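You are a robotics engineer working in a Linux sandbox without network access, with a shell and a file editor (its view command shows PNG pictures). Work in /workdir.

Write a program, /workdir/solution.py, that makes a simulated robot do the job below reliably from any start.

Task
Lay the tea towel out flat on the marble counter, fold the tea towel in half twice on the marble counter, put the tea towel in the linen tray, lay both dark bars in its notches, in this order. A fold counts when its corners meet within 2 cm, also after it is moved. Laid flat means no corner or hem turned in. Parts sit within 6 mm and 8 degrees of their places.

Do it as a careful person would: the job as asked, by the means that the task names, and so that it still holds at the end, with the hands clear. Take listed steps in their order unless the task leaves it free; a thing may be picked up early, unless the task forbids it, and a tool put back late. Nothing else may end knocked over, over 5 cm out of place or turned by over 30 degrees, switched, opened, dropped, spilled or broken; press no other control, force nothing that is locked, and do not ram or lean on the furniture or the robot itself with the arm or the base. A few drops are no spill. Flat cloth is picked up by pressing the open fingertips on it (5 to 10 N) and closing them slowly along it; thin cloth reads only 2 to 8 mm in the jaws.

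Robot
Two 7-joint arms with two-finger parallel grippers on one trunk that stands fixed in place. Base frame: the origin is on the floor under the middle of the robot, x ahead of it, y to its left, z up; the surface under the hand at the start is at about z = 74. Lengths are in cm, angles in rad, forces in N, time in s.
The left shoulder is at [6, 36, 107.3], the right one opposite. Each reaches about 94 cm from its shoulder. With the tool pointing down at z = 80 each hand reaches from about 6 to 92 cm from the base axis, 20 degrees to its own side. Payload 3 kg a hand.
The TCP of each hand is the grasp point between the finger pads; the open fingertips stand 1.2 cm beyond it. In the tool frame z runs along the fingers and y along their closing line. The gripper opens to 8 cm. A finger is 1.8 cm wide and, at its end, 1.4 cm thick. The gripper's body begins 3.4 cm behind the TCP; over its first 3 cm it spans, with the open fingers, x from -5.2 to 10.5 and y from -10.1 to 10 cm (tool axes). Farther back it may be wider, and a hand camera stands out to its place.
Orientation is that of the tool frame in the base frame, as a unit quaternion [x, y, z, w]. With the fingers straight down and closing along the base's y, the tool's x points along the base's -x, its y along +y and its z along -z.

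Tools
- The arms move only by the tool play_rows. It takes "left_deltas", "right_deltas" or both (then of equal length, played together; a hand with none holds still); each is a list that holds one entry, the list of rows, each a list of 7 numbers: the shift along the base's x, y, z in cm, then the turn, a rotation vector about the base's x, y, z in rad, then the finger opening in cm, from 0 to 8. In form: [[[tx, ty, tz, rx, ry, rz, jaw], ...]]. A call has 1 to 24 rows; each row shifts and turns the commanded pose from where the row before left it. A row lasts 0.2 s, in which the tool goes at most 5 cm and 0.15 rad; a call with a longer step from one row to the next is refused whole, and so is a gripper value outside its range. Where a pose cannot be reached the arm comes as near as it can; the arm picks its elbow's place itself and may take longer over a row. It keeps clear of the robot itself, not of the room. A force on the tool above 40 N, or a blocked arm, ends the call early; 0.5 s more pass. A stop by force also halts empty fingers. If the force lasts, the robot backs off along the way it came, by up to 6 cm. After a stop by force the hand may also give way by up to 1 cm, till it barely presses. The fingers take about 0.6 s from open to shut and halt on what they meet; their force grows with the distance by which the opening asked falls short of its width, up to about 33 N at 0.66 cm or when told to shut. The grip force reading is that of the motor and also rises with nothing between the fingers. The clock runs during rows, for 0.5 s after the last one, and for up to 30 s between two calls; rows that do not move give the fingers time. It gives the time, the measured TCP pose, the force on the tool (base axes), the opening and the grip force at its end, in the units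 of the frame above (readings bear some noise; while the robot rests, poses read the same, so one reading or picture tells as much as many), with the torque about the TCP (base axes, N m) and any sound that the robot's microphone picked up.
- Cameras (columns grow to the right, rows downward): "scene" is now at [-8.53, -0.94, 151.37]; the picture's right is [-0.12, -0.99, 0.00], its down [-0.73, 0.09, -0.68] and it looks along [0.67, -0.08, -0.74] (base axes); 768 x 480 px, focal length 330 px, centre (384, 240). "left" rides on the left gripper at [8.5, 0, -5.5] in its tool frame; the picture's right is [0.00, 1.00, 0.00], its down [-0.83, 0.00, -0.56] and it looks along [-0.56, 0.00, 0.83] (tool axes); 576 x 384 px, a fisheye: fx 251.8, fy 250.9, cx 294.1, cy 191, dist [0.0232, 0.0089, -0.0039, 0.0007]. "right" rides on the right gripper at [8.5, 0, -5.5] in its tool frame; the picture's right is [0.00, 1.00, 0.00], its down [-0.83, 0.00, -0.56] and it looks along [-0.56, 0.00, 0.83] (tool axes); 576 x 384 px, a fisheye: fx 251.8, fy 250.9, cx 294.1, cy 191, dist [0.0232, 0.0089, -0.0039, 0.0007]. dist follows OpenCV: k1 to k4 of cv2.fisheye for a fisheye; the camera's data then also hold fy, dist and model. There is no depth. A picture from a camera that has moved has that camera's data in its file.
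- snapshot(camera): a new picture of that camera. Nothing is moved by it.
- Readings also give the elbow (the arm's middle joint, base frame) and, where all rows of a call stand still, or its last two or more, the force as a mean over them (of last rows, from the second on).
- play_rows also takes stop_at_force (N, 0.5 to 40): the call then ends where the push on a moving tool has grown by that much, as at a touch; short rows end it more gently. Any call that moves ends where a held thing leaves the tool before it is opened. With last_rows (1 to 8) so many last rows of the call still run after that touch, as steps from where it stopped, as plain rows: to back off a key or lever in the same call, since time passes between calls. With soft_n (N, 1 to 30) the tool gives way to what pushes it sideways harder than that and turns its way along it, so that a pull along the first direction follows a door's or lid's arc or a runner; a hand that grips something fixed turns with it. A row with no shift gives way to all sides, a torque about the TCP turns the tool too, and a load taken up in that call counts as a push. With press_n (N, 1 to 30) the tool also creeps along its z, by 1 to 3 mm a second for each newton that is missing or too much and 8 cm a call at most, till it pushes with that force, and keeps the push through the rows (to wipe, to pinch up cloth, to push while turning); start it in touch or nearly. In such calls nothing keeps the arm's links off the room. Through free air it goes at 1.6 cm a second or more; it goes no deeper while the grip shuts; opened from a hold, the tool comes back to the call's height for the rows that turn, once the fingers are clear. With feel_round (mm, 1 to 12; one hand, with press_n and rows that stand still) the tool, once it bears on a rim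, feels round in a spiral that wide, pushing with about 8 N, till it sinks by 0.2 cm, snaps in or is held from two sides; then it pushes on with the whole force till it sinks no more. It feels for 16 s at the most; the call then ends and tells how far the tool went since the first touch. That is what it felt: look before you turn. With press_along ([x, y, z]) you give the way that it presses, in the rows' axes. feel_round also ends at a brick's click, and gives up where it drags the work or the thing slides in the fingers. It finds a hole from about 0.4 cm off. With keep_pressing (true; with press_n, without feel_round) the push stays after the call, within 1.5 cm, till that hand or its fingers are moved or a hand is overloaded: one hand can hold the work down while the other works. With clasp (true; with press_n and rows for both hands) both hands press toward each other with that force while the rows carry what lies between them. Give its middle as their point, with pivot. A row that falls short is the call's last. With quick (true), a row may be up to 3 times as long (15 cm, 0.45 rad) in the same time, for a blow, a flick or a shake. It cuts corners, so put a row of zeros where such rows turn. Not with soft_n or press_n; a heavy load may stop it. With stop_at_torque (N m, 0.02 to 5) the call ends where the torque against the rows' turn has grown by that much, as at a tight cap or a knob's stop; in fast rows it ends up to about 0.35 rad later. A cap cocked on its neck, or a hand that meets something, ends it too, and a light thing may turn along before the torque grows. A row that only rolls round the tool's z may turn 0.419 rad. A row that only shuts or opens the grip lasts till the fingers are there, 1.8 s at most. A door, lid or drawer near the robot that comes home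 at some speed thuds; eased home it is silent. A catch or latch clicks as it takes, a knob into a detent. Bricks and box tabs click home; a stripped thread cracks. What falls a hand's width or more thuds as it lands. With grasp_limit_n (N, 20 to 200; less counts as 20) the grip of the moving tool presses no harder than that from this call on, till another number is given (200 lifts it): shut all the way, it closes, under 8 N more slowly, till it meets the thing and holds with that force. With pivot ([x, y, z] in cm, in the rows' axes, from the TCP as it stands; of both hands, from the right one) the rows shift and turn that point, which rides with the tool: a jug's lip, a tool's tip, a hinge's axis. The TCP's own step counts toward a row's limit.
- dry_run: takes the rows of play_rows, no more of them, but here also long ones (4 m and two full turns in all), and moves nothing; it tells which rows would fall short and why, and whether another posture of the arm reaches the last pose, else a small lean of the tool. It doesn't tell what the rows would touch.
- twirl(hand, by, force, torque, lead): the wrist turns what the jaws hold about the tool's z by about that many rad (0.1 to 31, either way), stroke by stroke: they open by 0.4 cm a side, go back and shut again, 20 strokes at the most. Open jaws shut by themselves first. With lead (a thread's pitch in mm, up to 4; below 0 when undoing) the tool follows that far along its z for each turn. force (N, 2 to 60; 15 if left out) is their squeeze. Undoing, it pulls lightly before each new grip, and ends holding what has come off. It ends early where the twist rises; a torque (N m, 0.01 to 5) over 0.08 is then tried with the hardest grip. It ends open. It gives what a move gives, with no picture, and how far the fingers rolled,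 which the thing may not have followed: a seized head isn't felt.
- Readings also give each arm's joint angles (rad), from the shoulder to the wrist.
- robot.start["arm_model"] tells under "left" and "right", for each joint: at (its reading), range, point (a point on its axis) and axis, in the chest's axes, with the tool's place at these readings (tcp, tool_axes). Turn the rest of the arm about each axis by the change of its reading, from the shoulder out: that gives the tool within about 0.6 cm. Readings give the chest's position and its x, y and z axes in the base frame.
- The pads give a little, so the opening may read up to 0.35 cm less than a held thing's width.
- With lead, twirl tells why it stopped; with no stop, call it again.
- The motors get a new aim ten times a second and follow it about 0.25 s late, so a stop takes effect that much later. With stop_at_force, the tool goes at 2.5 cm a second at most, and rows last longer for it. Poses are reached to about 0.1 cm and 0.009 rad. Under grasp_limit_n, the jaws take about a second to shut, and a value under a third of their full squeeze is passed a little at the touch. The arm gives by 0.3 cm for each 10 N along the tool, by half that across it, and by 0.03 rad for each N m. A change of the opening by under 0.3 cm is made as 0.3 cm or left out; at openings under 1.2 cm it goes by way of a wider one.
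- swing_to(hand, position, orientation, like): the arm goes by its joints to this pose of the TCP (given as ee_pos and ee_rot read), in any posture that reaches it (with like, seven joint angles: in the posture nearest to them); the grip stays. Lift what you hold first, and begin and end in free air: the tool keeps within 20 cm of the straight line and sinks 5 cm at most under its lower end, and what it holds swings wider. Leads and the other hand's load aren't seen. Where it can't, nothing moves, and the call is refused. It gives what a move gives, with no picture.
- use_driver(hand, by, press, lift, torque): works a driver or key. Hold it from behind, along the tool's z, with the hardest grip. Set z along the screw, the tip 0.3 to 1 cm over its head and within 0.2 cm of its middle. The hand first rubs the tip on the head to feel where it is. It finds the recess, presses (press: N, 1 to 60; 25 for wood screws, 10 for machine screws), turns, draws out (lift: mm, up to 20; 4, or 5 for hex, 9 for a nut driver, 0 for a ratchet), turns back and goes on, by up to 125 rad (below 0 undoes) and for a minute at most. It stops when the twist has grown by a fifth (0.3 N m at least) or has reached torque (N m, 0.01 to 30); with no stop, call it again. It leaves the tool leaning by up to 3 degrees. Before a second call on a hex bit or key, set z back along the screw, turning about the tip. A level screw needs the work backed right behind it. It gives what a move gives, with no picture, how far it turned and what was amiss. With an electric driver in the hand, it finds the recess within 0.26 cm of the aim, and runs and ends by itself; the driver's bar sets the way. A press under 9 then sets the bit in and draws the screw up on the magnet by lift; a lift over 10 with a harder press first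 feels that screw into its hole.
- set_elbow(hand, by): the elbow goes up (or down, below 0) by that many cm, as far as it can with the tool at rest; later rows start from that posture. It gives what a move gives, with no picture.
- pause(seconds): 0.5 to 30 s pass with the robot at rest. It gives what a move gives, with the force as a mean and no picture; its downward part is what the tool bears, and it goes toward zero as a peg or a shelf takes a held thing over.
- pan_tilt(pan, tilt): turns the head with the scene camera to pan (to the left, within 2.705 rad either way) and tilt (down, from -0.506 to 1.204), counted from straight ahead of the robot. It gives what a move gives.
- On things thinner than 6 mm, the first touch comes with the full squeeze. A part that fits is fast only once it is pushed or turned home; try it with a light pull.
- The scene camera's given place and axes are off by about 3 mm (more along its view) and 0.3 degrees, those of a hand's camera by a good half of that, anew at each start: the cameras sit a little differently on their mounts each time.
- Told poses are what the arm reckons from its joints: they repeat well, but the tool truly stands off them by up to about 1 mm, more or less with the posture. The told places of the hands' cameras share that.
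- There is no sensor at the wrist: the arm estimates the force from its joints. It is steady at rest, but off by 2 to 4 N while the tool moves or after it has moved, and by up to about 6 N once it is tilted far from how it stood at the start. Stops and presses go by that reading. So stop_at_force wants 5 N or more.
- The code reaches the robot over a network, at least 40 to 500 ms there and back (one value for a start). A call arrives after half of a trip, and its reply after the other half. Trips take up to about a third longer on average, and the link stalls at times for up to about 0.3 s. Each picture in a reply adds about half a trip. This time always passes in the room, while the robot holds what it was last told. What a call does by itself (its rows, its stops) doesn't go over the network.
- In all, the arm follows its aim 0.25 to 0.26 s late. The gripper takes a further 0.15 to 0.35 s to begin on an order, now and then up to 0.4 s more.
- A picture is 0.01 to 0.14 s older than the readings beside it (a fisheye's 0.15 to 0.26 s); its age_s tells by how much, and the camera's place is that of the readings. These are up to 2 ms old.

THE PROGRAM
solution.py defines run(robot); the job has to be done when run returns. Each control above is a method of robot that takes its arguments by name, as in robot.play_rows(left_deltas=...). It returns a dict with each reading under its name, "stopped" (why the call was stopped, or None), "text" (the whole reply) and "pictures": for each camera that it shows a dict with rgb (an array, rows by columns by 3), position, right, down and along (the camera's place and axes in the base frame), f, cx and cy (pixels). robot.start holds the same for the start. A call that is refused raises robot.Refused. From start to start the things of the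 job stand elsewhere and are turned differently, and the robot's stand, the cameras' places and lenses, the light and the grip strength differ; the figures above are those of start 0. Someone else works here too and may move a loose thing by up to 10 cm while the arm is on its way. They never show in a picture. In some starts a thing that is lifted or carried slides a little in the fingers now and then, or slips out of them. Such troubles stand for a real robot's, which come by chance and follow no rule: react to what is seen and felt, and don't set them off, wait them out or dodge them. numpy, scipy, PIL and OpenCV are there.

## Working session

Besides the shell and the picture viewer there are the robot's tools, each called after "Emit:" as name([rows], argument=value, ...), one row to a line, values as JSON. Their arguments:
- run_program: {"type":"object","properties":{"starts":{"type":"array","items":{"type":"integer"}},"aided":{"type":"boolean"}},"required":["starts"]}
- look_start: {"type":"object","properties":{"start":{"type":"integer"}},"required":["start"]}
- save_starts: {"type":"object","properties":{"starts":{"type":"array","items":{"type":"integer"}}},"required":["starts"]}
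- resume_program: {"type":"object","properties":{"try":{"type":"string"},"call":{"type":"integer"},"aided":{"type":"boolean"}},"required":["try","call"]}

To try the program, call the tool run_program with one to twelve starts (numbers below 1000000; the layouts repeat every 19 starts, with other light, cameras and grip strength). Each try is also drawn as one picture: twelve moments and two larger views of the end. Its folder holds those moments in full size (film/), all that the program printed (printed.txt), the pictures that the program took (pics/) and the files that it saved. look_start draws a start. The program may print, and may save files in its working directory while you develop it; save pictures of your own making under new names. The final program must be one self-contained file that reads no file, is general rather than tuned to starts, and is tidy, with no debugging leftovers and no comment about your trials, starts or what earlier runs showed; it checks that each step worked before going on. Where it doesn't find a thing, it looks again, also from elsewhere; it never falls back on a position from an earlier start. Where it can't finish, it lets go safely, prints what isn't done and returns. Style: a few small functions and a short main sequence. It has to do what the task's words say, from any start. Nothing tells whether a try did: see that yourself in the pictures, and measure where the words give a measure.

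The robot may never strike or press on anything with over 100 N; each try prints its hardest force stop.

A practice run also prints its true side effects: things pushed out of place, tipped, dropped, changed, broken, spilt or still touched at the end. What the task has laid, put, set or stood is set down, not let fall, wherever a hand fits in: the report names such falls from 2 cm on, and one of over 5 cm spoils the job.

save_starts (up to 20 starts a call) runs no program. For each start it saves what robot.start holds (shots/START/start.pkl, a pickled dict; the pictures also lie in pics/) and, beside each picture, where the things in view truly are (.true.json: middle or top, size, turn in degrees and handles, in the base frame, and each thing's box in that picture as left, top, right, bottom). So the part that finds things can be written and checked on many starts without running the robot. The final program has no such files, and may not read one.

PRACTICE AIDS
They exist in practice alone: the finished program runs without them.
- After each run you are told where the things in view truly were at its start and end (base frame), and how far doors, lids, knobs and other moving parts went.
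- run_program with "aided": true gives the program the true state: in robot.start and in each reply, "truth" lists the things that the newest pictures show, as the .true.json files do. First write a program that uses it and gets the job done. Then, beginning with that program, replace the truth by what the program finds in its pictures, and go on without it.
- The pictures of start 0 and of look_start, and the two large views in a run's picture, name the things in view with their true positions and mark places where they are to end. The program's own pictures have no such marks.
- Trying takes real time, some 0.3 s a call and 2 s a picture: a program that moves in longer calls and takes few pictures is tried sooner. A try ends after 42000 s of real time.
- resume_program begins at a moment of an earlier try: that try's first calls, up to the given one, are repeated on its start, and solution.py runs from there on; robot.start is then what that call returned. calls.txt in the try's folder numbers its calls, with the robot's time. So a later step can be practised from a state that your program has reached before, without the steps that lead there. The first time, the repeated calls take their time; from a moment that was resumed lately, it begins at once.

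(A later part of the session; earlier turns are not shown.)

```bash
cd /workdir; cat src/p1_see.py src/p2_things.py; cat dev/spy.py dev/ed.py dev/build.sh
```

```text
# ---------------------------------------------------------------- seeing

def project(pic, points):
    """Pixel columns and rows of base-frame points."""
    d = points - np.asarray(pic["position"])
    x, y, z = d @ pic["right"], d @ pic["down"], d @ pic["along"]
    r = np.maximum(np.hypot(x, y), 1e-9)
    t = np.arctan2(r, z)
    if "dist" in pic:
        t = t * (1 + sum(k * t ** (2 * i + 2) for i, k in enumerate(pic["dist"])))
    else:
        t = np.tan(np.minimum(t, 1.5))
    return pic["cx"] + pic["f"] * t * x / r, pic["cy"] + pic.get("fy", pic["f"]) * t * y / r


def marble_white(rgb):
    """The log colour of the marble: the brightest large part of a picture."""
    rgb = cv2.blur(rgb.astype("f"), (5, 5))[:260].reshape(-1, 3)
    rgb = rgb[rgb.max(1) < 250]
    least = rgb.min(1)
    return np.log(np.median(rgb[least > np.percentile(least, 88)], 0) + 2)


def balanced(pic, white):
    """The picture with its log colours against the marble's."""
    return {**pic, "log": (np.log(cv2.GaussianBlur(pic["rgb"].astype("f"), (0, 0), 0.6) + 2) - white).astype("f")}


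def colours(pic, points):
    """Brightness, redness and yellowness at a grid of points, and which of them are in view."""
    u, v = project(pic, points)
    r, g, b = np.moveaxis(cv2.remap(pic["log"], u.astype("f"), v.astype("f"), cv2.INTER_LINEAR), -1, 0)
    rows, cols = pic["log"].shape[:2]
    seen = (u > 1) & (u < cols - 2) & (v > 1) & (v < rows - 2)
    if "dist" in pic:
        seen &= (np.hypot(u - pic["cx"], v - pic["cy"]) < 280) & (v < 325)
    return g, r - g, g - b, seen


class Plan:
    """A picture laid out on a level plane, with rows along x and columns along y."""

    def __init__(self, pic, low, high, z=TOP + 0.1, res=5):
        self.low, self.res = np.array(low, float), res
        self.x, self.y = np.meshgrid(*[np.arange(a, b, 1 / res) for a, b in zip(low, high)], indexing="ij")
        points = np.stack([self.x, self.y, np.full_like(self.x, z)], -1)
        self.light, self.red, self.yellow, self.seen = colours(pic, points)

    def at(self, image, points):
        return ndimage.map_coordinates(image, ((points - self.low) * self.res).T, order=1, mode="nearest")

    def points(self, mask):
        return np.stack([self.x[mask], self.y[mask]], -1)

    def grown(self, mask, width):
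        n = int(width * self.res) | 1
        return cv2.dilate(mask.astype("u1"), cv2.getStructuringElement(cv2.MORPH_ELLIPSE, (n, n))) > 0

    def opened(self, mask, width):
        return self.grown(~self.grown(~mask, width), width)

    def closed(self, mask, width):
        return ~self.opened(~mask, width)


def largest(mask):
    labels, count = ndimage.label(mask)
    return labels == 1 + np.argmax(np.bincount(labels.ravel(), minlength=2)[1:]) if count else mask


class Cloth(Plan):
    """A plan of the towel: tone runs from 0 (no cloth) to 1 (red check), mask is its outline."""

    def __init__(self, pic, counter, z=TOP + 0.1):
        super().__init__(pic, (counter.front - 10, counter.left - 110), (counter.front + 50, counter.left + 6), z)
        beside = (self.x < counter.front + 0.3) | (self.y > counter.left - 0.3)
        checks = self.opened((self.red > 0.55) & (self.yellow < 0.25) & self.seen & ~beside, 0.5)
        near = self.grown(largest(self.grown(checks, 5)), 4.5)
        tint = self.red + 0.8 * self.yellow
        marble = (self.seen & ~near & ~beside & (np.abs(tint) < 0.15) & (self.light > -1.2)).astype("f")
        spread = lambda image: cv2.GaussianBlur(image, (0, 0), 4 * self.res)
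        tint = tint - spread(tint * marble) / (spread(marble) + 1e-4)
        self.tone = (np.log1p(np.clip(tint, 0, 1) / 0.1) / np.log1p(10)).astype("f")
        dull = self.light + self.red < np.where(beside, -0.5, -1.0)
        other = ((self.yellow > np.where(beside, 0.14, 0.2)) | dull) & (self.red < 0.7)
        self.tone[~self.seen | ~near | self.opened(other, 0.3)] = 0
        body = self.opened((self.tone > 0.36) & (self.red > self.yellow) & ~beside, 0.5)
        self.mask = ndimage.binary_fill_holes(largest(self.opened(self.closed(body, 2.4), 1.0)))


def check_pattern(p, q, reds, firsts=(1.32, 1.615)):
    """The tone at p along the long hem and q along the short hem from a corner.

    reds tells for both hems whether the first stripe across them is a red one.
    """
    a, b = [0.5 + (0.5 - red) * np.tanh(2.7 * np.sin(np.pi * (np.maximum(s, 0.5) - first) / STRIPE))
            for s, red, first in zip((p, q), reds, firsts)]
    inside = (1 + np.tanh(p / 0.2)) * (1 + np.tanh(q / 0.2)) / 4
    return inside * np.minimum(0.22 + 0.3 * (a + b) + 0.4 * a * b, 1)


def corner_weight(p, q):
    """How much each spot round a corner counts: most of all the bare marble next to it."""
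    edge = np.minimum(p, q)
    weight = (edge > -2) * (np.maximum(p, q) < 5.2) * np.exp(-(p * p + q * q) / 25) * np.where(edge < -0.3, 2, 1)
    return weight / weight.sum()


Corner = namedtuple("Corner", "at long short misfit")


def fit_corner(cloth, at, long, short, reds):
    """Refine a corner's place and the directions of its hems against the check pattern."""
    p, q = np.mgrid[-1.9:5.2:0.25, -1.9:5.2:0.25].reshape(2, -1)
    model, weight = check_pattern(p, q, reds), corner_weight(p, q)
    spots = lambda s: s[:2] + np.outer(p, s[2:4]) + np.outer(q, s[4:])

    def residual(s):
        error = cloth.at(cloth.tone, spots(s)) - model
        stretch = [np.hypot(*s[2:4]) - 1, np.hypot(*s[4:]) - 1, 0.15 * s[2:4] @ s[4:]]
        return np.r_[np.sqrt(weight) * (error - np.clip(weight @ error, -0.1, 0.1)), 0.3 * np.array(stretch)]

    s = least_squares(residual, np.r_[at, long, short], x_scale=[1, 1, .2, .2, .2, .2], max_nfev=25).x
    unseen = weight @ (1 - cloth.at(cloth.seen.astype("f"), spots(s)))
    return Corner(s[:2], unit(s[2:4]), unit(s[4:]), np.linalg.norm(residual(s)) + 0.3 * unseen)


def find_corners(cloth, limit):
    """The towel's corners that lie open on the marble, the clearest first."""
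    offsets = np.moveaxis(np.mgrid[-7:7.01:2 / cloth.res, -7:7.01:2 / cloth.res], 0, -1)
    small = cv2.GaussianBlur(cloth.tone, (0, 0), 1)[::2, ::2]
    blur = lambda image, kernel: cv2.filter2D(image, -1, kernel.astype("f"), borderType=cv2.BORDER_CONSTANT)
    hems = [np.array([way(a), way(a + span)]) for a in range(0, 360, 10) for span in (78, 98)]
    fits = []
    for reds in product((0, 1), repeat=2):
        errors = []
        for hem in hems:
            p, q = np.moveaxis(offsets @ np.linalg.inv(hem), -1, 0)
            model, weight = check_pattern(p, q, reds, (1.47, 1.47)), corner_weight(p, q)
            errors.append(blur(small ** 2, weight) - 2 * blur(small, weight * model) + (weight * model ** 2).sum())
        error, best = np.min(errors, 0), np.argmin(errors, 0)
        dips = np.argwhere((error == ndimage.minimum_filter(error, 5)) & (error < 0.035))
        for dip in sorted(dips, key=lambda d: error[tuple(d)])[:4]:
            at, (u, v) = cloth.low + dip * 2 / cloth.res, hems[best[tuple(dip)]]
            fits += [fit_corner(cloth, at, u, v, reds), fit_corner(cloth, at, v, u, reds[::-1])]
    corners = []
    for fit in sorted(fits, key=lambda c: c.misfit):
        if fit.misfit < limit and all(np.linalg.norm(fit.at - c.at) > 4 for c in corners):
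            corners.append(fit)
    return corners


def lies_on_top(cloth, corner):
    """Whether the checks run on unbroken along a corner's long hem, as they do where no other layer covers it."""
    def follow(reds):
        shape, misfits = np.r_[corner.at, corner.long, corner.short, np.zeros(4)], []
        for reach in range(6, 19, 3):
            p, q = np.mgrid[0.3:reach:0.3, 0.3:5:0.3].reshape(2, -1)
            model, basis = check_pattern(p, q, reds), np.c_[p ** 0, p, q, p * p / 100, p * q / 100]

            def residual(s):
                error = cloth.at(cloth.tone, basis @ s.reshape(5, 2)) - model
                stretch = np.array([np.hypot(*s[2:4]), np.hypot(*s[4:6])]) - 1
                return np.r_[(error - error.mean()) / np.sqrt(p.size), 0.3 * stretch, 0.02 * s[6:]]

            shape = least_squares(residual, shape, x_scale=[1, 1, .1, .1, .2, .2, 1, 1, 1, 1], max_nfev=15).x
            misfits.append(np.linalg.norm(residual(shape)))
        return misfits

    return min(map(follow, product((0, 1), repeat=2)))[-1] < 0.115


def tip_of(cloth, outward):
    """The point of the towel that stands out farthest in a direction, and the area of its last 5 cm."""
    points = cloth.points(cloth.opened(cloth.mask, 2))
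    depth = (points @ outward).max() - points @ outward
    band = points[np.abs(depth - 2) < 1]
    aside = np.abs((band - points[depth.argmin()]) @ left_of(outward))
    return band[aside < aside.min() + 6].mean(0) + 2 * outward, (depth < 5).sum() / cloth.res ** 2


def outline(cloth, beyond=0.0):
    """The towel's corners, from straight lines along its four sides where they lie past x = beyond."""
    body = cloth.closed(cloth.mask, 6)
    rim = cloth.points(body & cloth.grown(~body, 0.6))
    box, lines = cv2.boxPoints(cv2.minAreaRect(rim.astype("f"))), []
    for a, b in zip(box, np.roll(box, -1, 0)):
        along, across = ((rim - (a + b) / 2) @ v for v in (unit(b - a), left_of(unit(b - a))))
        side = rim[(np.abs(along) < np.linalg.norm(b - a) / 2 - 2) & (np.abs(across) < 3.5) & (rim[:, 0] > beyond)]
        if len(side) < 10:
            raise Trouble("the towel is out of shape")
        u, v, x, y = cv2.fitLine(side.astype("f"), cv2.DIST_L1, 0, 0.01, 0.001).ravel()
        lines.append([-v, u, v * x - u * y])
    meets = np.cross(lines, np.roll(lines, 1, 0)).astype(float)
    return meets[:, :2] / meets[:, 2:]


def in_order(quad, ahead):
    """A quadrangle's near left, near right, far right and far left corner, as seen looking along ahead."""
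    ways = np.array([way(heading(ahead) + turn) for turn in (135, -135, -45, 45)])
    return quad[np.argmax(ways @ np.array([unit(corner - quad.mean(0)) for corner in quad]).T, 1)]


def sides(quad):
    return np.linalg.norm(quad - np.roll(quad, -1, 0), axis=1)


def check_size(quad, length, width, slack):
    if (np.abs(sides(quad) - [length, width] * 2).reshape(2, 2) > slack).any():
        raise Trouble("the towel is out of shape")
    return quad


Sheet = namedtuple("Sheet", "at misfit flaw")


def whole_pattern(p, q, reds):
    """The tone at p along the towel's length and q along its width from its middle."""
    a, b = [0.5 + (0.5 - red) * np.tanh(2.7 * np.sin(np.pi * s / STRIPE)) for s, red in zip((p, q), reds)]
    inside = (1 + np.tanh((LONG / 2 - np.abs(p)) / 0.2)) * (1 + np.tanh((SHORT / 2 - np.abs(q)) / 0.2)) / 4
    return inside * np.minimum(0.22 + 0.3 * (a + b) + 0.4 * a * b, 1)


def fit_checks(cloth, guess, p, q, front=0.0, back=np.inf):
    """Bend a grid of the towel's check pattern on to the cloth that lies between two values of x.

    The guess holds the place of the towel's middle and the ways of p and q.
    The result gives the places of the pattern's points, and the mean and the worst misfit.
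    """
    terms = lambda p, q: np.polynomial.legendre.legvander2d(np.divide(p, LONG / 2), np.divide(q, SHORT / 2), (6, 5))
    basis, orders = terms(p, q).reshape(p.size, -1), np.add.outer(range(7), range(6)).ravel()

    def refine(shape, model, order, blur):
        tone = cv2.GaussianBlur(cloth.tone, (0, 0), blur * cloth.res)
        slopes, stiffness = np.gradient(tone, 1 / cloth.res), np.tile(np.where(orders > order, 1e6, 1 + orders ** 2 / 4), 2)
        for _ in range(12):
            spots = basis @ shape
            on_top = spots[:, 0] > front
            error = (ndimage.gaussian_filter(model, blur / 0.4).ravel() - cloth.at(tone, spots)) * on_top
            slope = np.hstack([basis * (cloth.at(s, spots) * on_top)[:, None] for s in slopes])
            shape = shape + np.linalg.solve(slope.T @ slope + np.diag(stiffness), slope.T @ error).reshape(2, -1).T
        return error.std(), shape, model, (error * (spots[:, 0] < back)).reshape(p.shape)

    start = np.linalg.lstsq(basis, np.c_[np.ones(p.size), p.ravel(), q.ravel()] @ guess, rcond=None)[0]
    fit = min((refine(start, whole_pattern(p, q, reds), 2, 0.5) for reds in product((0, 1), repeat=2)), key=lambda f: f[0])
    for order, blur in ((4, 0.5), (11, 0.2)):
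        fit = refine(fit[1], fit[2], order, blur)
    misfit, shape, _, error = fit
    return Sheet(lambda p, q: (terms(p, q) @ shape).squeeze(), misfit, np.sqrt(ndimage.gaussian_filter(error ** 2, 1.5).max()))


def fit_sheet(cloth, site):
    """The pattern of the spread towel, with p to the left and q to the back; a far hem with no room may be uneven."""
    near_left, near_right, far_right, far_left = check_size(in_order(outline(cloth), way(0)), LONG, SHORT, 7)
    back, room = unit(far_left + far_right - near_left - near_right), site.back - site.front - SHORT + 1.5
    guess = [(far_left + far_right - SHORT * back) / 2, (far_left - far_right) / LONG, back]
    return fit_checks(cloth, guess, *np.mgrid[-23.2:23.3:0.4, -18.2:18.3:0.4], site.front + 0.6, site.back + 2 * room)


def lengthwise(quad):
    """The way from a quadrangle's near side to its far one."""
    return unit(quad[2:].sum(0) - quad[:2].sum(0))


def fit_pack(cloth, quad):
    """The pattern of the twice folded towel's top layer, with p and q toward its near left corner."""
    ways = np.array([-lengthwise(quad), left_of(lengthwise(quad))])
    return fit_checks(cloth, [quad.mean(0) - (LONG / 4, SHORT / 4) @ ways, *ways], *np.mgrid[2:21.7:0.4, 2:16.5:0.4])


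def sheet_corners(sheet, inset=0.0):
    """The near left, near right, far right and far left corner, or the points so far inside of both hems."""
    return sheet.at(np.array([1, -1, -1, 1]) * (LONG / 2 - inset), np.array([-1, -1, 1, 1]) * (SHORT / 2 - inset))


def skew(sheet):
    """How far the far hem lies to the left of the near one."""
    near_left, near_right, far_right, far_left = sheet_corners(sheet)
    excess = np.linalg.norm(near_right - far_left) - np.linalg.norm(near_left - far_right)
    return excess * np.hypot(LONG, SHORT) / LONG / 2


def unevenness(sheet):
    """The worst sign of a crease, a turned-in corner or a turned-in hem: below 1 on a towel that lies flat."""
    quad = sheet_corners(sheet)
    tips = 6 * np.sqrt(2) - np.linalg.norm(quad - sheet_corners(sheet, 6), axis=1)
    return max(sheet.flaw / 0.26, tips.max() / 0.85, np.max([LONG, SHORT] * 2 - sides(quad)) / 1.0)
Counter = namedtuple("Counter", "front left")
Pose = namedtuple("Pose", "at angle")


def commonest(values, within=0.7):
    """The value round which most of the values gather."""
    values = np.asarray(values)
    close = np.abs(values[:, None] - values) < within
    return float(np.median(values[close[close.sum(1).argmax()]]))


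def find_counter(pic):
    """The front and left edges of the marble."""
    plan = Plan(pic, (20, -80), (100, 80), TOP, res=4)
    pale = (np.abs(plan.red) < 0.13) & (np.abs(plan.yellow) < 0.1) & (plan.light > -0.85) & plan.seen
    towel = (plan.red > 0.1) & (plan.yellow < 0.2) & (plan.light + plan.red > -0.6)
    marble = largest(plan.opened(plan.closed(pale | towel, 0.8), 4))
    if marble.sum() < 1200 * plan.res ** 2:
        return None
    front = commonest(plan.x[marble.argmax(0), 0][marble.any(0)])
    rows = marble.any(1) & (plan.x[:, 0] < front + 30)
    return Counter(front, commonest(plan.y[0, -1 - marble[:, ::-1].argmax(1)][rows]))


def find_card(pics, counter):
    """Points along the foot of the printed card at the back, from the plane in which two views of its print agree."""
    across, up = np.meshgrid(np.arange(-40, 40, 0.7), np.arange(0, 18, 0.7))

    def card(s):
        foot = np.array([s[0], counter.left - 45]) + across[..., None] * way(90 + s[1])
        return np.dstack([foot + (up * np.sin(np.radians(s[2])))[..., None] * way(s[1]),
                          TOP + up * np.cos(np.radians(s[2]))])

    def prints(s):
        views = [colours({**pic, "log": pic["log"][:250]}, card(s)) for pic in pics]
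        return [np.clip(-red - yellow - 0.2, 0, 0.4) * views[0][3] * views[1][3] for _, red, yellow, _ in views]

    def discord(s):
        a, b = prints(s)
        return -(a * b).sum() / np.sqrt((a * a).sum() * (b * b).sum() + 1)

    guess = min(product(counter.front + np.arange(28, 56, 1.5), range(-24, 25, 6), (10, 25)), key=discord)
    best = minimize(discord, guess, method="Nelder-Mead", options={"initial_simplex": guess + np.eye(4, 3) * (1, 4, 6)})
    if best.fun > -0.6:
        return []
    printed = across[np.minimum(*prints(best.x)) > 0.1]
    return card(best.x)[0, (across[0] > printed.min() - 5) & (across[0] < printed.max() + 5), :2]


def ramp(value, zero, one):
    return np.clip((value - zero) / (one - zero), 0, 1)


def like_tray(light, red, yellow):
    return ramp(yellow, 0.03, 0.25) * ramp(red, -0.1, 0.05)


def like_bar(light, red, yellow):
    return ramp(red, 0.04, 0.16) * ramp(red, 0.6, 0.45) * ramp(red - yellow, -0.02, 0.04) * ramp(light + red, -0.15, -0.3)


def outside(points, oblong, size):
    """How far points lie outside an oblong of the given pose and size."""
    return np.maximum(*[np.abs((points - oblong.at) @ way(oblong.angle + 90 * k)) - size[k] / 2 for k in (0, 1)])


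Box = namedtuple("Box", "size bottom end_top side_top likeness")
TRAY_BOX = Box(TRAY, TOP, END_WALL, RIM, like_tray)


def bar_box(bottom):
    return Box(BAR, bottom, bottom + BAR[1], bottom + BAR[1], like_bar)


def fit_box(pic, box, rough):
    """The exact pose of an oblong thing, from its outline against the background, or None."""
    along, out = np.meshgrid(np.linspace(-0.4, 0.4, 31), np.arange(-0.55, 0.6, 0.1))
    camera = [(pic["position"][:2] - rough.at) @ way(rough.angle + turn) for turn in (0, 90)]
    strips = []
    for axis, sign in product((0, 1), (-1, 1)):
        z = box.bottom if sign * camera[axis] > box.size[axis] / 2 else (box.end_top, box.side_top)[axis]
        level = [sign * (box.size[axis] / 2 + out), along * box.size[1 - axis]]
        strips.append(np.dstack([level[axis], level[1 - axis], np.full_like(out, z)]))
    spots, inside = np.vstack(strips), np.vstack([0.5 - 0.5 * np.tanh(out / 0.15)] * 4)

    def misfit(s):
        points = spots @ Rotation.from_euler("z", s[2], degrees=True).as_matrix().T + [s[0], s[1], 0]
        return np.abs(box.likeness(*colours(pic, points)[:3]) - inside).mean()

    steps = np.arange(-1.6, 1.7, 0.4)
    guess = min((np.r_[rough.at, rough.angle] + d for d in product(steps, steps, (-2, 0, 2))), key=misfit)
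    best = minimize(misfit, guess, method="Nelder-Mead", options={"initial_simplex": guess + np.eye(4, 3) * (.3, .3, 1)})
    return Pose(best.x[:2], best.x[2]) if best.fun < 0.3 else None


def find_boxes(pic, counter, box):
    """The poses of all oblong things of one kind on the right of the counter, the clearest first."""
    plan = Plan(pic, (counter.front - 4, counter.left - 125), (counter.front + 60, counter.left - 35),
                (box.bottom + box.side_top) / 2, res=3)
    alike = (box.likeness(plan.light, plan.red, plan.yellow) * plan.seen * (plan.x > counter.front + 0.2)).astype("f")
    offsets = np.moveaxis(np.mgrid[-20:20.01:1 / plan.res, -20:20.01:1 / plan.res], 0, -1)
    angles, scores = np.arange(-45, 135, 3), []
    for out in (outside(offsets, Pose(0, angle), box.size) for angle in angles):
        core, flank = np.abs(out + 0.8) < 0.7, np.abs(out - 1) < 0.4
        scores.append(cv2.filter2D(alike, -1, (core / core.sum() - 0.6 * flank / flank.sum()).astype("f")))
    score, poses = np.max(scores, 0), []
    while score.max() > 0.5:
        i, j = np.unravel_index(score.argmax(), score.shape)
        rough = Pose(np.array([plan.x[i, j], plan.y[i, j]]), angles[np.argmax([s[i, j] for s in scores])])
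        score[outside(np.dstack([plan.x, plan.y]), rough, np.add(box.size, (8, 0))) < 1] = 0
        poses.append(fit_box(pic, box, rough))
    return [found for found in poses if found]


def notch_lines(tray):
    """The poses that bars have in the far and in the near pair of notches."""
    return [Pose(tray.at + end * NOTCH * way(tray.angle), tray.angle + 90) for end in (1, -1)]


def profile(pic, line, along, z, aside=0.0):
    """Brightness, redness and yellowness along a level line."""
    across = np.multiply.outer(aside + np.linspace(-0.35, 0.35, 5), way(line.angle + 90))
    level = line.at + np.multiply.outer(along, way(line.angle)) + across[:, None]
    return np.mean(colours(pic, np.dstack([level, np.full(level.shape[:2], z)]))[:3], 1)


def bar_lies_in(pic, line):
    light, red, yellow = profile(pic, line, np.arange(-7, 7, 0.1), NOTCH_FLOOR + BAR[1], 0.3)
    return np.mean((yellow > 0.15) & (red > yellow - 0.1) & (light < -0.55)) > 0.6


def bar_shift(pic, line):
    """How far the middle of a bar in its notches lies from the middle between the tray's walls."""
    along = np.arange(-17, 17, 0.05)

    def middle(inside, length):
        steps = np.gradient(ndimage.gaussian_filter1d(inside, 3))
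        score = np.where(np.abs(along - along[:, None] - length) < 0.8, steps[:, None] - steps, 0)
        return along[list(np.unravel_index(score.argmax(), score.shape))].mean()

    seen = profile(pic, line, along, NOTCH_FLOOR + BAR[1])
    light, red, _ = seen - np.median(seen[:, np.abs(along) < 7], 1, keepdims=True)
    walls = sum(profile(pic, line, along, RIM, aside)[1:].sum(0) for aside in (-2.5, 2.5))
    return middle(-np.minimum(np.hypot(light, 2 * red), 0.8), BAR[0]) - middle(np.minimum(walls, 1.2), TRAY[1])


# ---- dev wrapper
import builtins, os, sys, traceback, json
START = int(os.getcwd().split("start")[-1]) if "start" in os.getcwd() else 0
def log(*a):
    with open("log.txt", "a") as f: builtins.print(*a, file=f)
def print(*a):
    log("**", *a)
R = lambda v, n=1: str(np.round(np.asarray(v, float), n).tolist()).replace(", ", ",")
class Spy:
    def __init__(s, robot): s.r = robot; s.start = robot.start; s.Refused = robot.Refused; s.n = 0; s.seen = {}; s.truth = robot.start.get("truth")
    def __getattr__(s, name):
        def f(**k):
            r = getattr(s.r, name)(**k); s.n += 1
            who = ">".join(fr.name for fr in traceback.extract_stack()[:-1] if fr.filename == f.__code__.co_filename and fr.name not in ("run", "_run", "play", "trial", "stow_towel", "g", "pinch_corners", "<listcomp>", "<dictcomp>", "<module>"))
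            line = f"{s.n} [{r.get('t', 0):.0f}] {who}"
            if name == "snapshot": line += " " + k["camera"]
            else:
                for h in HANDS:
                    if h + "_deltas" in k: line += f" {h[0].upper()}{R(r[h + '_ee_pos'])} F{np.round(r[h + '_force']).astype(int).tolist()} o{r[h + '_opening']}".replace(", ", ",")
                for h in HANDS:
                    if h + "_deltas" in k or k.get("hand") == h: line += f" J{h[0]}{R(r[h + '_joint angles'])}"
                if r.get("stopped"): line += " STOP " + r["stopped"][:70]
                short = [x for x in r.get("text", "").split("\n") if " short" in x or "reach" in x]
                if short: line += " SHORT " + " ".join(short)[:400]
            s.truth = r.get("truth") or s.truth
            new = {}
            for t in r.get("truth") or []:
                if t["name"] == "tea towel": new["T"] = f"{t['own_corners']} {t['lies_open']} {t['top_z']}".replace(", ", ",")
                if t["name"] == "linen tray" and "centre" in t: new["Y"] = R(t["centre"] + [t["yaw"]])
                if t["name"] == "dark bar": new["B"] = (new.get("B", "") + " " + R(t["centre"] + [t["yaw"], t["tilt"]])).strip()
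            for key, v in new.items():
                if v != s.seen.get(key): line += f"\n      {key} " + v
                s.seen[key] = v
            log(line)
            return r
        return f
_find = find_corners
def find_corners(cloth, limit=0.2):
    cs = _find(cloth, 0.14)
    log("   corners", [(np.round(c.at, 1).tolist(), round(heading(c.long)), round(heading(c.short)), round(float(c.misfit), 3)) for c in cs[:6]])
    return [c for c in cs if c.misfit < limit]
def spied(name, show, only=lambda caller: True):
    inner = globals()[name]
    def g(*a, **k):
        r = inner(*a, **k)
        if only(sys._getframe(1).f_code.co_name): log("   " + name, show(r, *a))
        return r
    globals()[name] = g
P = lambda p: p and R(np.r_[p.at, p.angle], 2)
spied("in_order", lambda q, *a: f"{R(q)} sides {R(sides(q))}")
spied("find_boxes", lambda r, pic, c, box: f"{box.size} {box.bottom} " + " ".join(map(P, r)))
spied("fit_box", lambda r, *a: P(r), lambda caller: caller != "find_boxes")
spied("bar_shift", lambda r, *a: r and round(r, 2))
spied("lies_on_top", lambda r, *a: r)
spied("survey", lambda r, *a: R(r))
spied("fit_sheet", lambda r, *a: f"U {unevenness(r):.2f} skew {skew(r):.2f} std {r.misfit:.3f} flaw {r.flaw:.2f} tips {R(8.49 - np.linalg.norm(sheet_corners(r) - sheet_corners(r, 6), axis=1))} sides {R(sides(sheet_corners(r)))} quad {R(sheet_corners(r))}")
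_run = globals().get("run")
def run(robot):
    try: (globals().get("trial") or _run)(Spy(robot))
    except Exception:
        log("** " + traceback.format_exc()[-400:].replace("\n", " "))
spied("fit_pack", lambda r, *a: f"std {r.misfit:.3f} flaw {r.flaw:.2f}")
import re
class Src:
    def __init__(s,name): s.p='/workdir/src/'+name+'.py'; s.t=open(s.p).read()
    def __enter__(s): return s
    def __exit__(s,*e):
        if not e[0]: open(s.p,'w').write(s.t.rstrip('\n')+'\n')
    def swap(s,name,new):
        i=s.t.index('\ndef '+name+'(')+1; j=s.t.find('\n\n\n',i); j=len(s.t) if j<0 else j+3
        s.t=s.t[:i]+(new.strip('\n')+'\n\n\n' if new else '')+s.t[j:]
    def method(s,name,new):
        i=s.t.index('\n    def '+name+'(')+1; j=s.t.find('\n\n    def ',i); j=len(s.t) if j<0 else j+2
        s.t=s.t[:i]+(new.strip('\n')+'\n\n' if new else '')+s.t[j:]
    def sub(s,a,b,n=1):
        assert s.t.count(a)>=1 and (n==0 or s.t.count(a)==n),(a,s.t.count(a)); s.t=s.t.replace(a,b)
#!/bin/bash
# build.sh [experiment]  -> solution.py ; "final" leaves the wrapper out
cd /workdir
if [ "$1" = final ]; then cat src/p*.py > solution.py; else cat src/p*.py dev/spy.py ${1:+dev/$1.py} > solution.py; fi
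python -m py_compile solution.py && wc -l solution.py
```

```bash
cd /workdir; cat dev/jj.py dev/jv.sh dev/f8.py; grep -n LANDING -r src dev/*.py | head; tail -20 solution.py; ls runs | tail -12
```

```text
def trial(robot):
    arms = Arms(robot); arms.jaw["right"] = 0
    site = Site(*SITE); tray = Pose(np.array(TRAYAT), 0.0)
    toward = tray.angle - DIAGONAL
    at = lambda distance, z, lean=0, side=0, turn=0: pose(tray.at + (distance - 14.5) * way(toward) + side * way(toward + 90), z, toward + 90 + turn, lean)
    first, *path, last = LANDING
    arms.move(step=3, right=[at(*first)])
    arms.rest(1)
    arms.move(step=STEP, right=[at(*point) for point in path])
    arms.feel(10, right=[at(*last)])
    arms.release(4, "right")
    if PAT:
        arms.look("right")
        arms.stroke(PAT[0], PAT[1], right=[at(d, 76.6, 0, s, turn) for d, s, turn in PAT[2:]])
    arms.jaw["right"] = 1.5
    arms.move(right=[pose(tray.at - (2, 0), 99.5, 0)])
    arms.look("right")
STEP, PAT = 2, None
SITE, TRAYAT = (45.5, 46.5, 82, 12.5), (73.5, -42.0)
LANDING = ((30,105.5),(29.5,102),(29.5,99),(25,94,0,-2),(17,89,0,-6),(10,84,10,-4),(5.5,79.4,20,-0.5)); PAT = (8, 3, (3.5, 0, 0), (2.5, 0, 0))
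#!/bin/sh
# jv.sh "python settings": build the landing trial
cat dev/j.py dev/jsite.py > dev/jj.py; echo "$1" >> dev/jj.py; dev/build.sh jj
TRIES, ROUNDS = 1, 8
src/p5_fold.py:129:    first, *path, last = LANDING
dev/i1.py:2:LANDING = [((16.5, 102), (16.5, 95.8), (12, 95.5), (6, 92), (0, 86), (-5, 81, 12), (-8, 78.4, 20)),
dev/i2.py:2:LANDING = ((30, 105.5), (29, 102), (26, 99.5), (17, 93), (10, 85), (6.5, 82, 15), (3.8, 79.4, 20))
dev/i3.py:3:LANDING = ((27.5, 105.5), (27, 102), (25, 99.5), (17.5, 93), (11, 85), (8, 82, 15), (5.3, 79.4, 20))
dev/j.py:6:    first, *path, last = LANDING
dev/jj.py:6:    first, *path, last = LANDING
dev/jj.py:20:LANDING = ((30,105.5),(29.5,102),(29.5,99),(25,94,0,-2),(17,89,0,-6),(10,84,10,-4),(5.5,79.4,20,-0.5)); PAT = (8, 3, (3.5, 0, 0), (2.5, 0, 0))
def trial(robot):
    arms = Arms(robot); arms.jaw["right"] = 0
    site = Site(*SITE); tray = Pose(np.array(TRAYAT), 0.0)
    toward = tray.angle - DIAGONAL
    at = lambda distance, z, lean=0, side=0, turn=0: pose(tray.at + (distance - 14.5) * way(toward) + side * way(toward + 90), z, toward + 90 + turn, lean)
    first, *path, last = LANDING
    arms.move(step=3, right=[at(*first)])
    arms.rest(1)
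    arms.move(step=STEP, right=[at(*point) for point in path])
    arms.feel(10, right=[at(*last)])
    arms.release(4, "right")
    if PAT:
        arms.look("right")
        arms.stroke(PAT[0], PAT[1], right=[at(d, 76.6, 0, s, turn) for d, s, turn in PAT[2:]])
    arms.jaw["right"] = 1.5
    arms.move(right=[pose(tray.at - (2, 0), 99.5, 0)])
    arms.look("right")
STEP, PAT = 2, None
SITE, TRAYAT = (45.5, 46.5, 82, 12.5), (73.5, -42.0)
LANDING = ((30,105.5),(29.5,102),(29.5,99),(25,94,0,-2),(17,89,0,-6),(10,84,10,-4),(5.5,79.4,20,-0.5)); PAT = (8, 3, (3.5, 0, 0), (2.5, 0, 0))
068_start260
068_start261
068_start262
068_start263
068_start264
068_start265
069_start244
070_start244
071_start244
072_start244
073_start244
074_start244
```

```bash
cd /workdir; grep -h "STOP" runs/06[0-8]_*/log.txt | grep -v "held thing\|touch\|feel" | cut -c1-260 | head -40; grep -h "survey" runs/06[4-8]_*/log.txt | sort | awk '{print $2}' | tr '\n' ' '
```

```text
24 [37] spread>spread_by_corner><genexpr>>draw_in>stroke>press L[41.3,31.6,75.2] F[1,-1,2] o0.99 STOP stopped in row 6 (left hand): the force on the tool passed its limit a
140 [300] lay_bars>fetch_bar>stroke>press R[45.8,-26.7,75.2] F[1,1,0] o8.0 Jr[0.0,0.4,0.1,2.6,-0.4,0.1,0.5] STOP stopped in row 21 (right hand): the force on the tool passed its limit
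141 [302] lay_bars>fetch_bar>stroke>press R[45.8,-23.6,75.2] F[-1,1,0] o8.0 Jr[0.1,0.4,0.1,2.6,-0.4,0.1,0.6] STOP stopped in row 7 (right hand): the force on the tool passed its limit 
64 [139] spread>smooth>slide_sheet>stroke>rise>move L[32.2,22.1,75.4] F[-1,0,2] o8.0 R[32.1,-6.1,75.4] F[2,0,-1] o8.0 Jl[0.5,0.3,-0.1,3.0,-0.2,-0.1,0.6] Jr[0.4,0.4,0.3,2.6,-0.8,0.2,1.4] STOP stopped in row 1 (left hand): the force on the tool passed its limit 
75 [165] spread>spread_by_corner><genexpr>>draw_in>stroke>press L[33.9,26.1,75.4] F[0,0,1] o0.0 Jl[0.4,0.3,-0.2,2.9,-0.7,-0.1,0.9] STOP stopped in row 9 (left hand): the force on the tool passed its limit a
76 [166] spread>spread_by_corner><genexpr>>draw_in>stroke>press L[35.0,25.3,75.4] F[-1,0,2] o0.0 Jl[0.3,0.3,-0.1,2.9,-0.7,-0.1,0.9] STOP stopped in row 4 (left hand): the force on the tool passed its limit a
237 [559] spread>spread_by_hem>draw_in>stroke>press L[36.6,26.7,75.4] F[-2,1,2] o0.0 Jl[0.3,0.3,-0.0,2.9,-0.1,-0.1,0.4] STOP stopped in row 9 (left hand): the force on the tool passed its limit a
238 [560] spread>spread_by_hem>draw_in>stroke>press L[37.2,26.0,75.4] F[-1,0,3] o0.0 Jl[0.3,0.3,-0.0,2.9,-0.1,-0.1,0.4] STOP stopped in row 3 (left hand): the force on the tool passed its limit a
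[30.2,36.8,71.4,8.0] [30.2,36.8,71.5,8.0] [30.2,37.2,71.2,8.0] [35.0,52.0,71.1,18.0] [35.5,52.0,71.2,18.0] [35.5,52.0,71.3,18.0] [35.5,52.5,66.0,18.5] [40.0,36.8,85.0,8.0] [40.0,46.8,74.7,12.8] [40.0,52.2,79.0,18.2] [40.2,37.0,85.2,8.0] [40.2,37.5,85.2,8.0] [40.2,41.2,78.7,8.0] [40.2,42.0,79.4,8.0] [40.2,46.2,79.5,12.2] [40.2,46.5,75.2,12.5] [40.2,46.5,75.3,12.5] [40.2,46.8,79.7,12.8] [40.2,46.8,79.8,12.8] [40.2,47.0,76.4,13.0] [40.2,52.2,79.1,18.2] [40.5,35.5,79.7,8.0] [40.5,37.2,79.1,8.0] [40.5,37.2,79.3,8.0] [40.5,45.8,76.6,11.8] [40.5,46.5,79.2,12.5] [40.5,46.8,76.7,12.8] [40.5,47.2,79.8,13.2] [40.5,47.5,79.6,13.5] [40.5,47.8,75.1,13.8] [40.5,52.0,79.4,18.0] [40.6,41.5,79.8,8.0] [45.0,42.2,82.8,8.2] [45.0,46.0,79.8,12.0] [45.0,47.0,80.5,13.0] [45.0,52.2,83.4,18.2] [45.0,56.5,80.6,21.0] [45.2,32.5,82.4,8.0] [45.2,41.2,83.7,8.0] [45.2,41.8,83.0,8.0] [45.2,41.8,86.6,8.0] [45.2,43.2,86.1,9.2] [45.2,46.2,88.9,12.2] [45.2,47.0,80.8,13.0] [45.2,47.2,89.2,13.2] [45.2,47.5,88.9,13.5] [45.2,51.5,84.4,17.5] [45.2,57.0,81.2,21.0] [45.5,47.0,81.0,13.0] [45.5,47.5,88.2,13.5] [45.5,52.2,84.3,18.2] [45.5,56.8,81.6,21.0] [45.8,42.2,85.9,8.2] [50.0,52.0,91.3,18.0] [50.2,52.5,91.4,18.5] [50.2,56.2,89.2,21.0] [50.2,56.8,88.5,21.0] [50.5,52.8,90.8,18.8] [50.5,57.0,89.3,21.0] [50.5,57.2,89.2,21.0] [0] [0] [0] [0] [0] [0] [0] [0] [0] [0] [0] [0] [0] [0] [0] [0] [0] [0] [0] [0] [0] [0] [0] [0] [0] [0] [0] [0] [0] [0] [0] [0] [0] [0] [0] [0] [0] [0] [0] [0] [0] [0] [0] [0] [0] [0] [0] [0] [0] [0] [0] [0] [0] [0] [0] [0] [0] [0] [0] [0] [1] [1] [1] [1] [1] [1] [1] [1] [1] [1] [1] [1] [1] [1] [1] [2] [2] [2] [2] [2] [2] [2] [2] [2] [2] [2] [2] [2] [2] [2] [2] [2] [2] [2] [2] [2] [2] [2] [2] [2] [2] [2] [2] [2] [2] [2] [2] [2] [2] [2] [2] [2] [2] [2] [2] [2] [3] [3] [3] [4] [2] [2] [2] [2] [2]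 [2] [2] [2] [2] [2] [2] [2] [2] [3] [3] [3] [3] [3] [3] [3] [3] [3] [3] [3] [3] [3] [3] [3] [3] [3] [3] [3] [3] [3] [3] [3] [3] [3] [3] [3] [3] [3] [3] [3] [3] [3] [3] [3] [4] [4] [4] [4] [4] [4] [4] [4] [4] [4] [4] [5] [0] [0] [0] [0] [0] [0] [0] [0] [0] [0] [0] [0] [0] [0] [0] [0] [0] [0] [0] [0] [0] [0] [0] [0] [0] [0] [0] [0] [0] [0] [0] [0] [0] [0] [0] [0] [0] [0] [0] [0] [0] [0] [0] [0] [0] [0] [0] [0] [0] [0] [0] [0] [0] [0] [0] [0] [0] [0] [0] [0] [0] [0] [0] [0] [0] [0] [0] [0] [0] [0] [0] [0] [0] [0] [0] [0] [0] [0] [0] [0] [0] [0] [0] [0] [0] [0] [0] [0] [0] [0] [0] [0] [0] [0] [0] [0] [0] [0] [0] [0] [0] [0] [0] [0] [0] [0] [0] [0] [0] [0] [0] [0] [0] [0] [0] [0] [0] [0] [0] [0] [4] [4] [4] [4] [4] [4] [4] [5] [5] [5] [5] [5] [5] [5] [5] [5] [5] [5] [5] [5] [5] [5] [6] [6] [6] [6] [6] [6] [6] [6] [6] [6] [6] [6] [6] [6] [6] [6] [6] [6] [6] [6] [6] [6] [6] [6] [6] [7] [7] [7] [7] [7] [7] [7] [7] [7] [7] [8] [8] [8] [5] [5] [6] [6] [6] [6] [6] [6] [6] [6] [6] [6] [6] [6] [6] [6] [6] [6] [6] [6] [6] [7] [7] [7] [7] [7] [7] [7] [7] [7] [7] [7] [7] [7] [7] [7] [7] [7] [7] [7] [7] [7] [7] [7] [8] [8] [8] [8] [8] [8] [8] [8] [8] [8] [8] [8] [9] [9] [9] [9] [0] [0] [0] [0] [0] [0] [0] [0] [0] [0] [0] [0] [0] [0] [0] [0] [0] [0] [0] [0] [0] [0] [0] [0] [0] [0] [0] [0] [0] [0] [0] [0] [0] [0] [0] [0] [0] [0] [0] [0] [0] [0] [0] [0] [0] [0] [0] [0] [0] [0] [0] [0] [0] [0] [0] [0] [0] [0] [0] [0] [0] [0] [0] [0] [0] [0] [0] [0] [0] [0] [0] [0] [0] [0] [0] [0] [0] [0] [0] [0] [0] [0] [0] [0] [0] [0] [0] [0] [0] [0] [0] [0] [0] [0] [0] [0] [0] [0] [0] [0] [0] [0] [0] [0] [0] [0] [0] [0] [0] [0] [0] [0] [0] [0] [0] [0] [0] [0] [0] [0] 
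```

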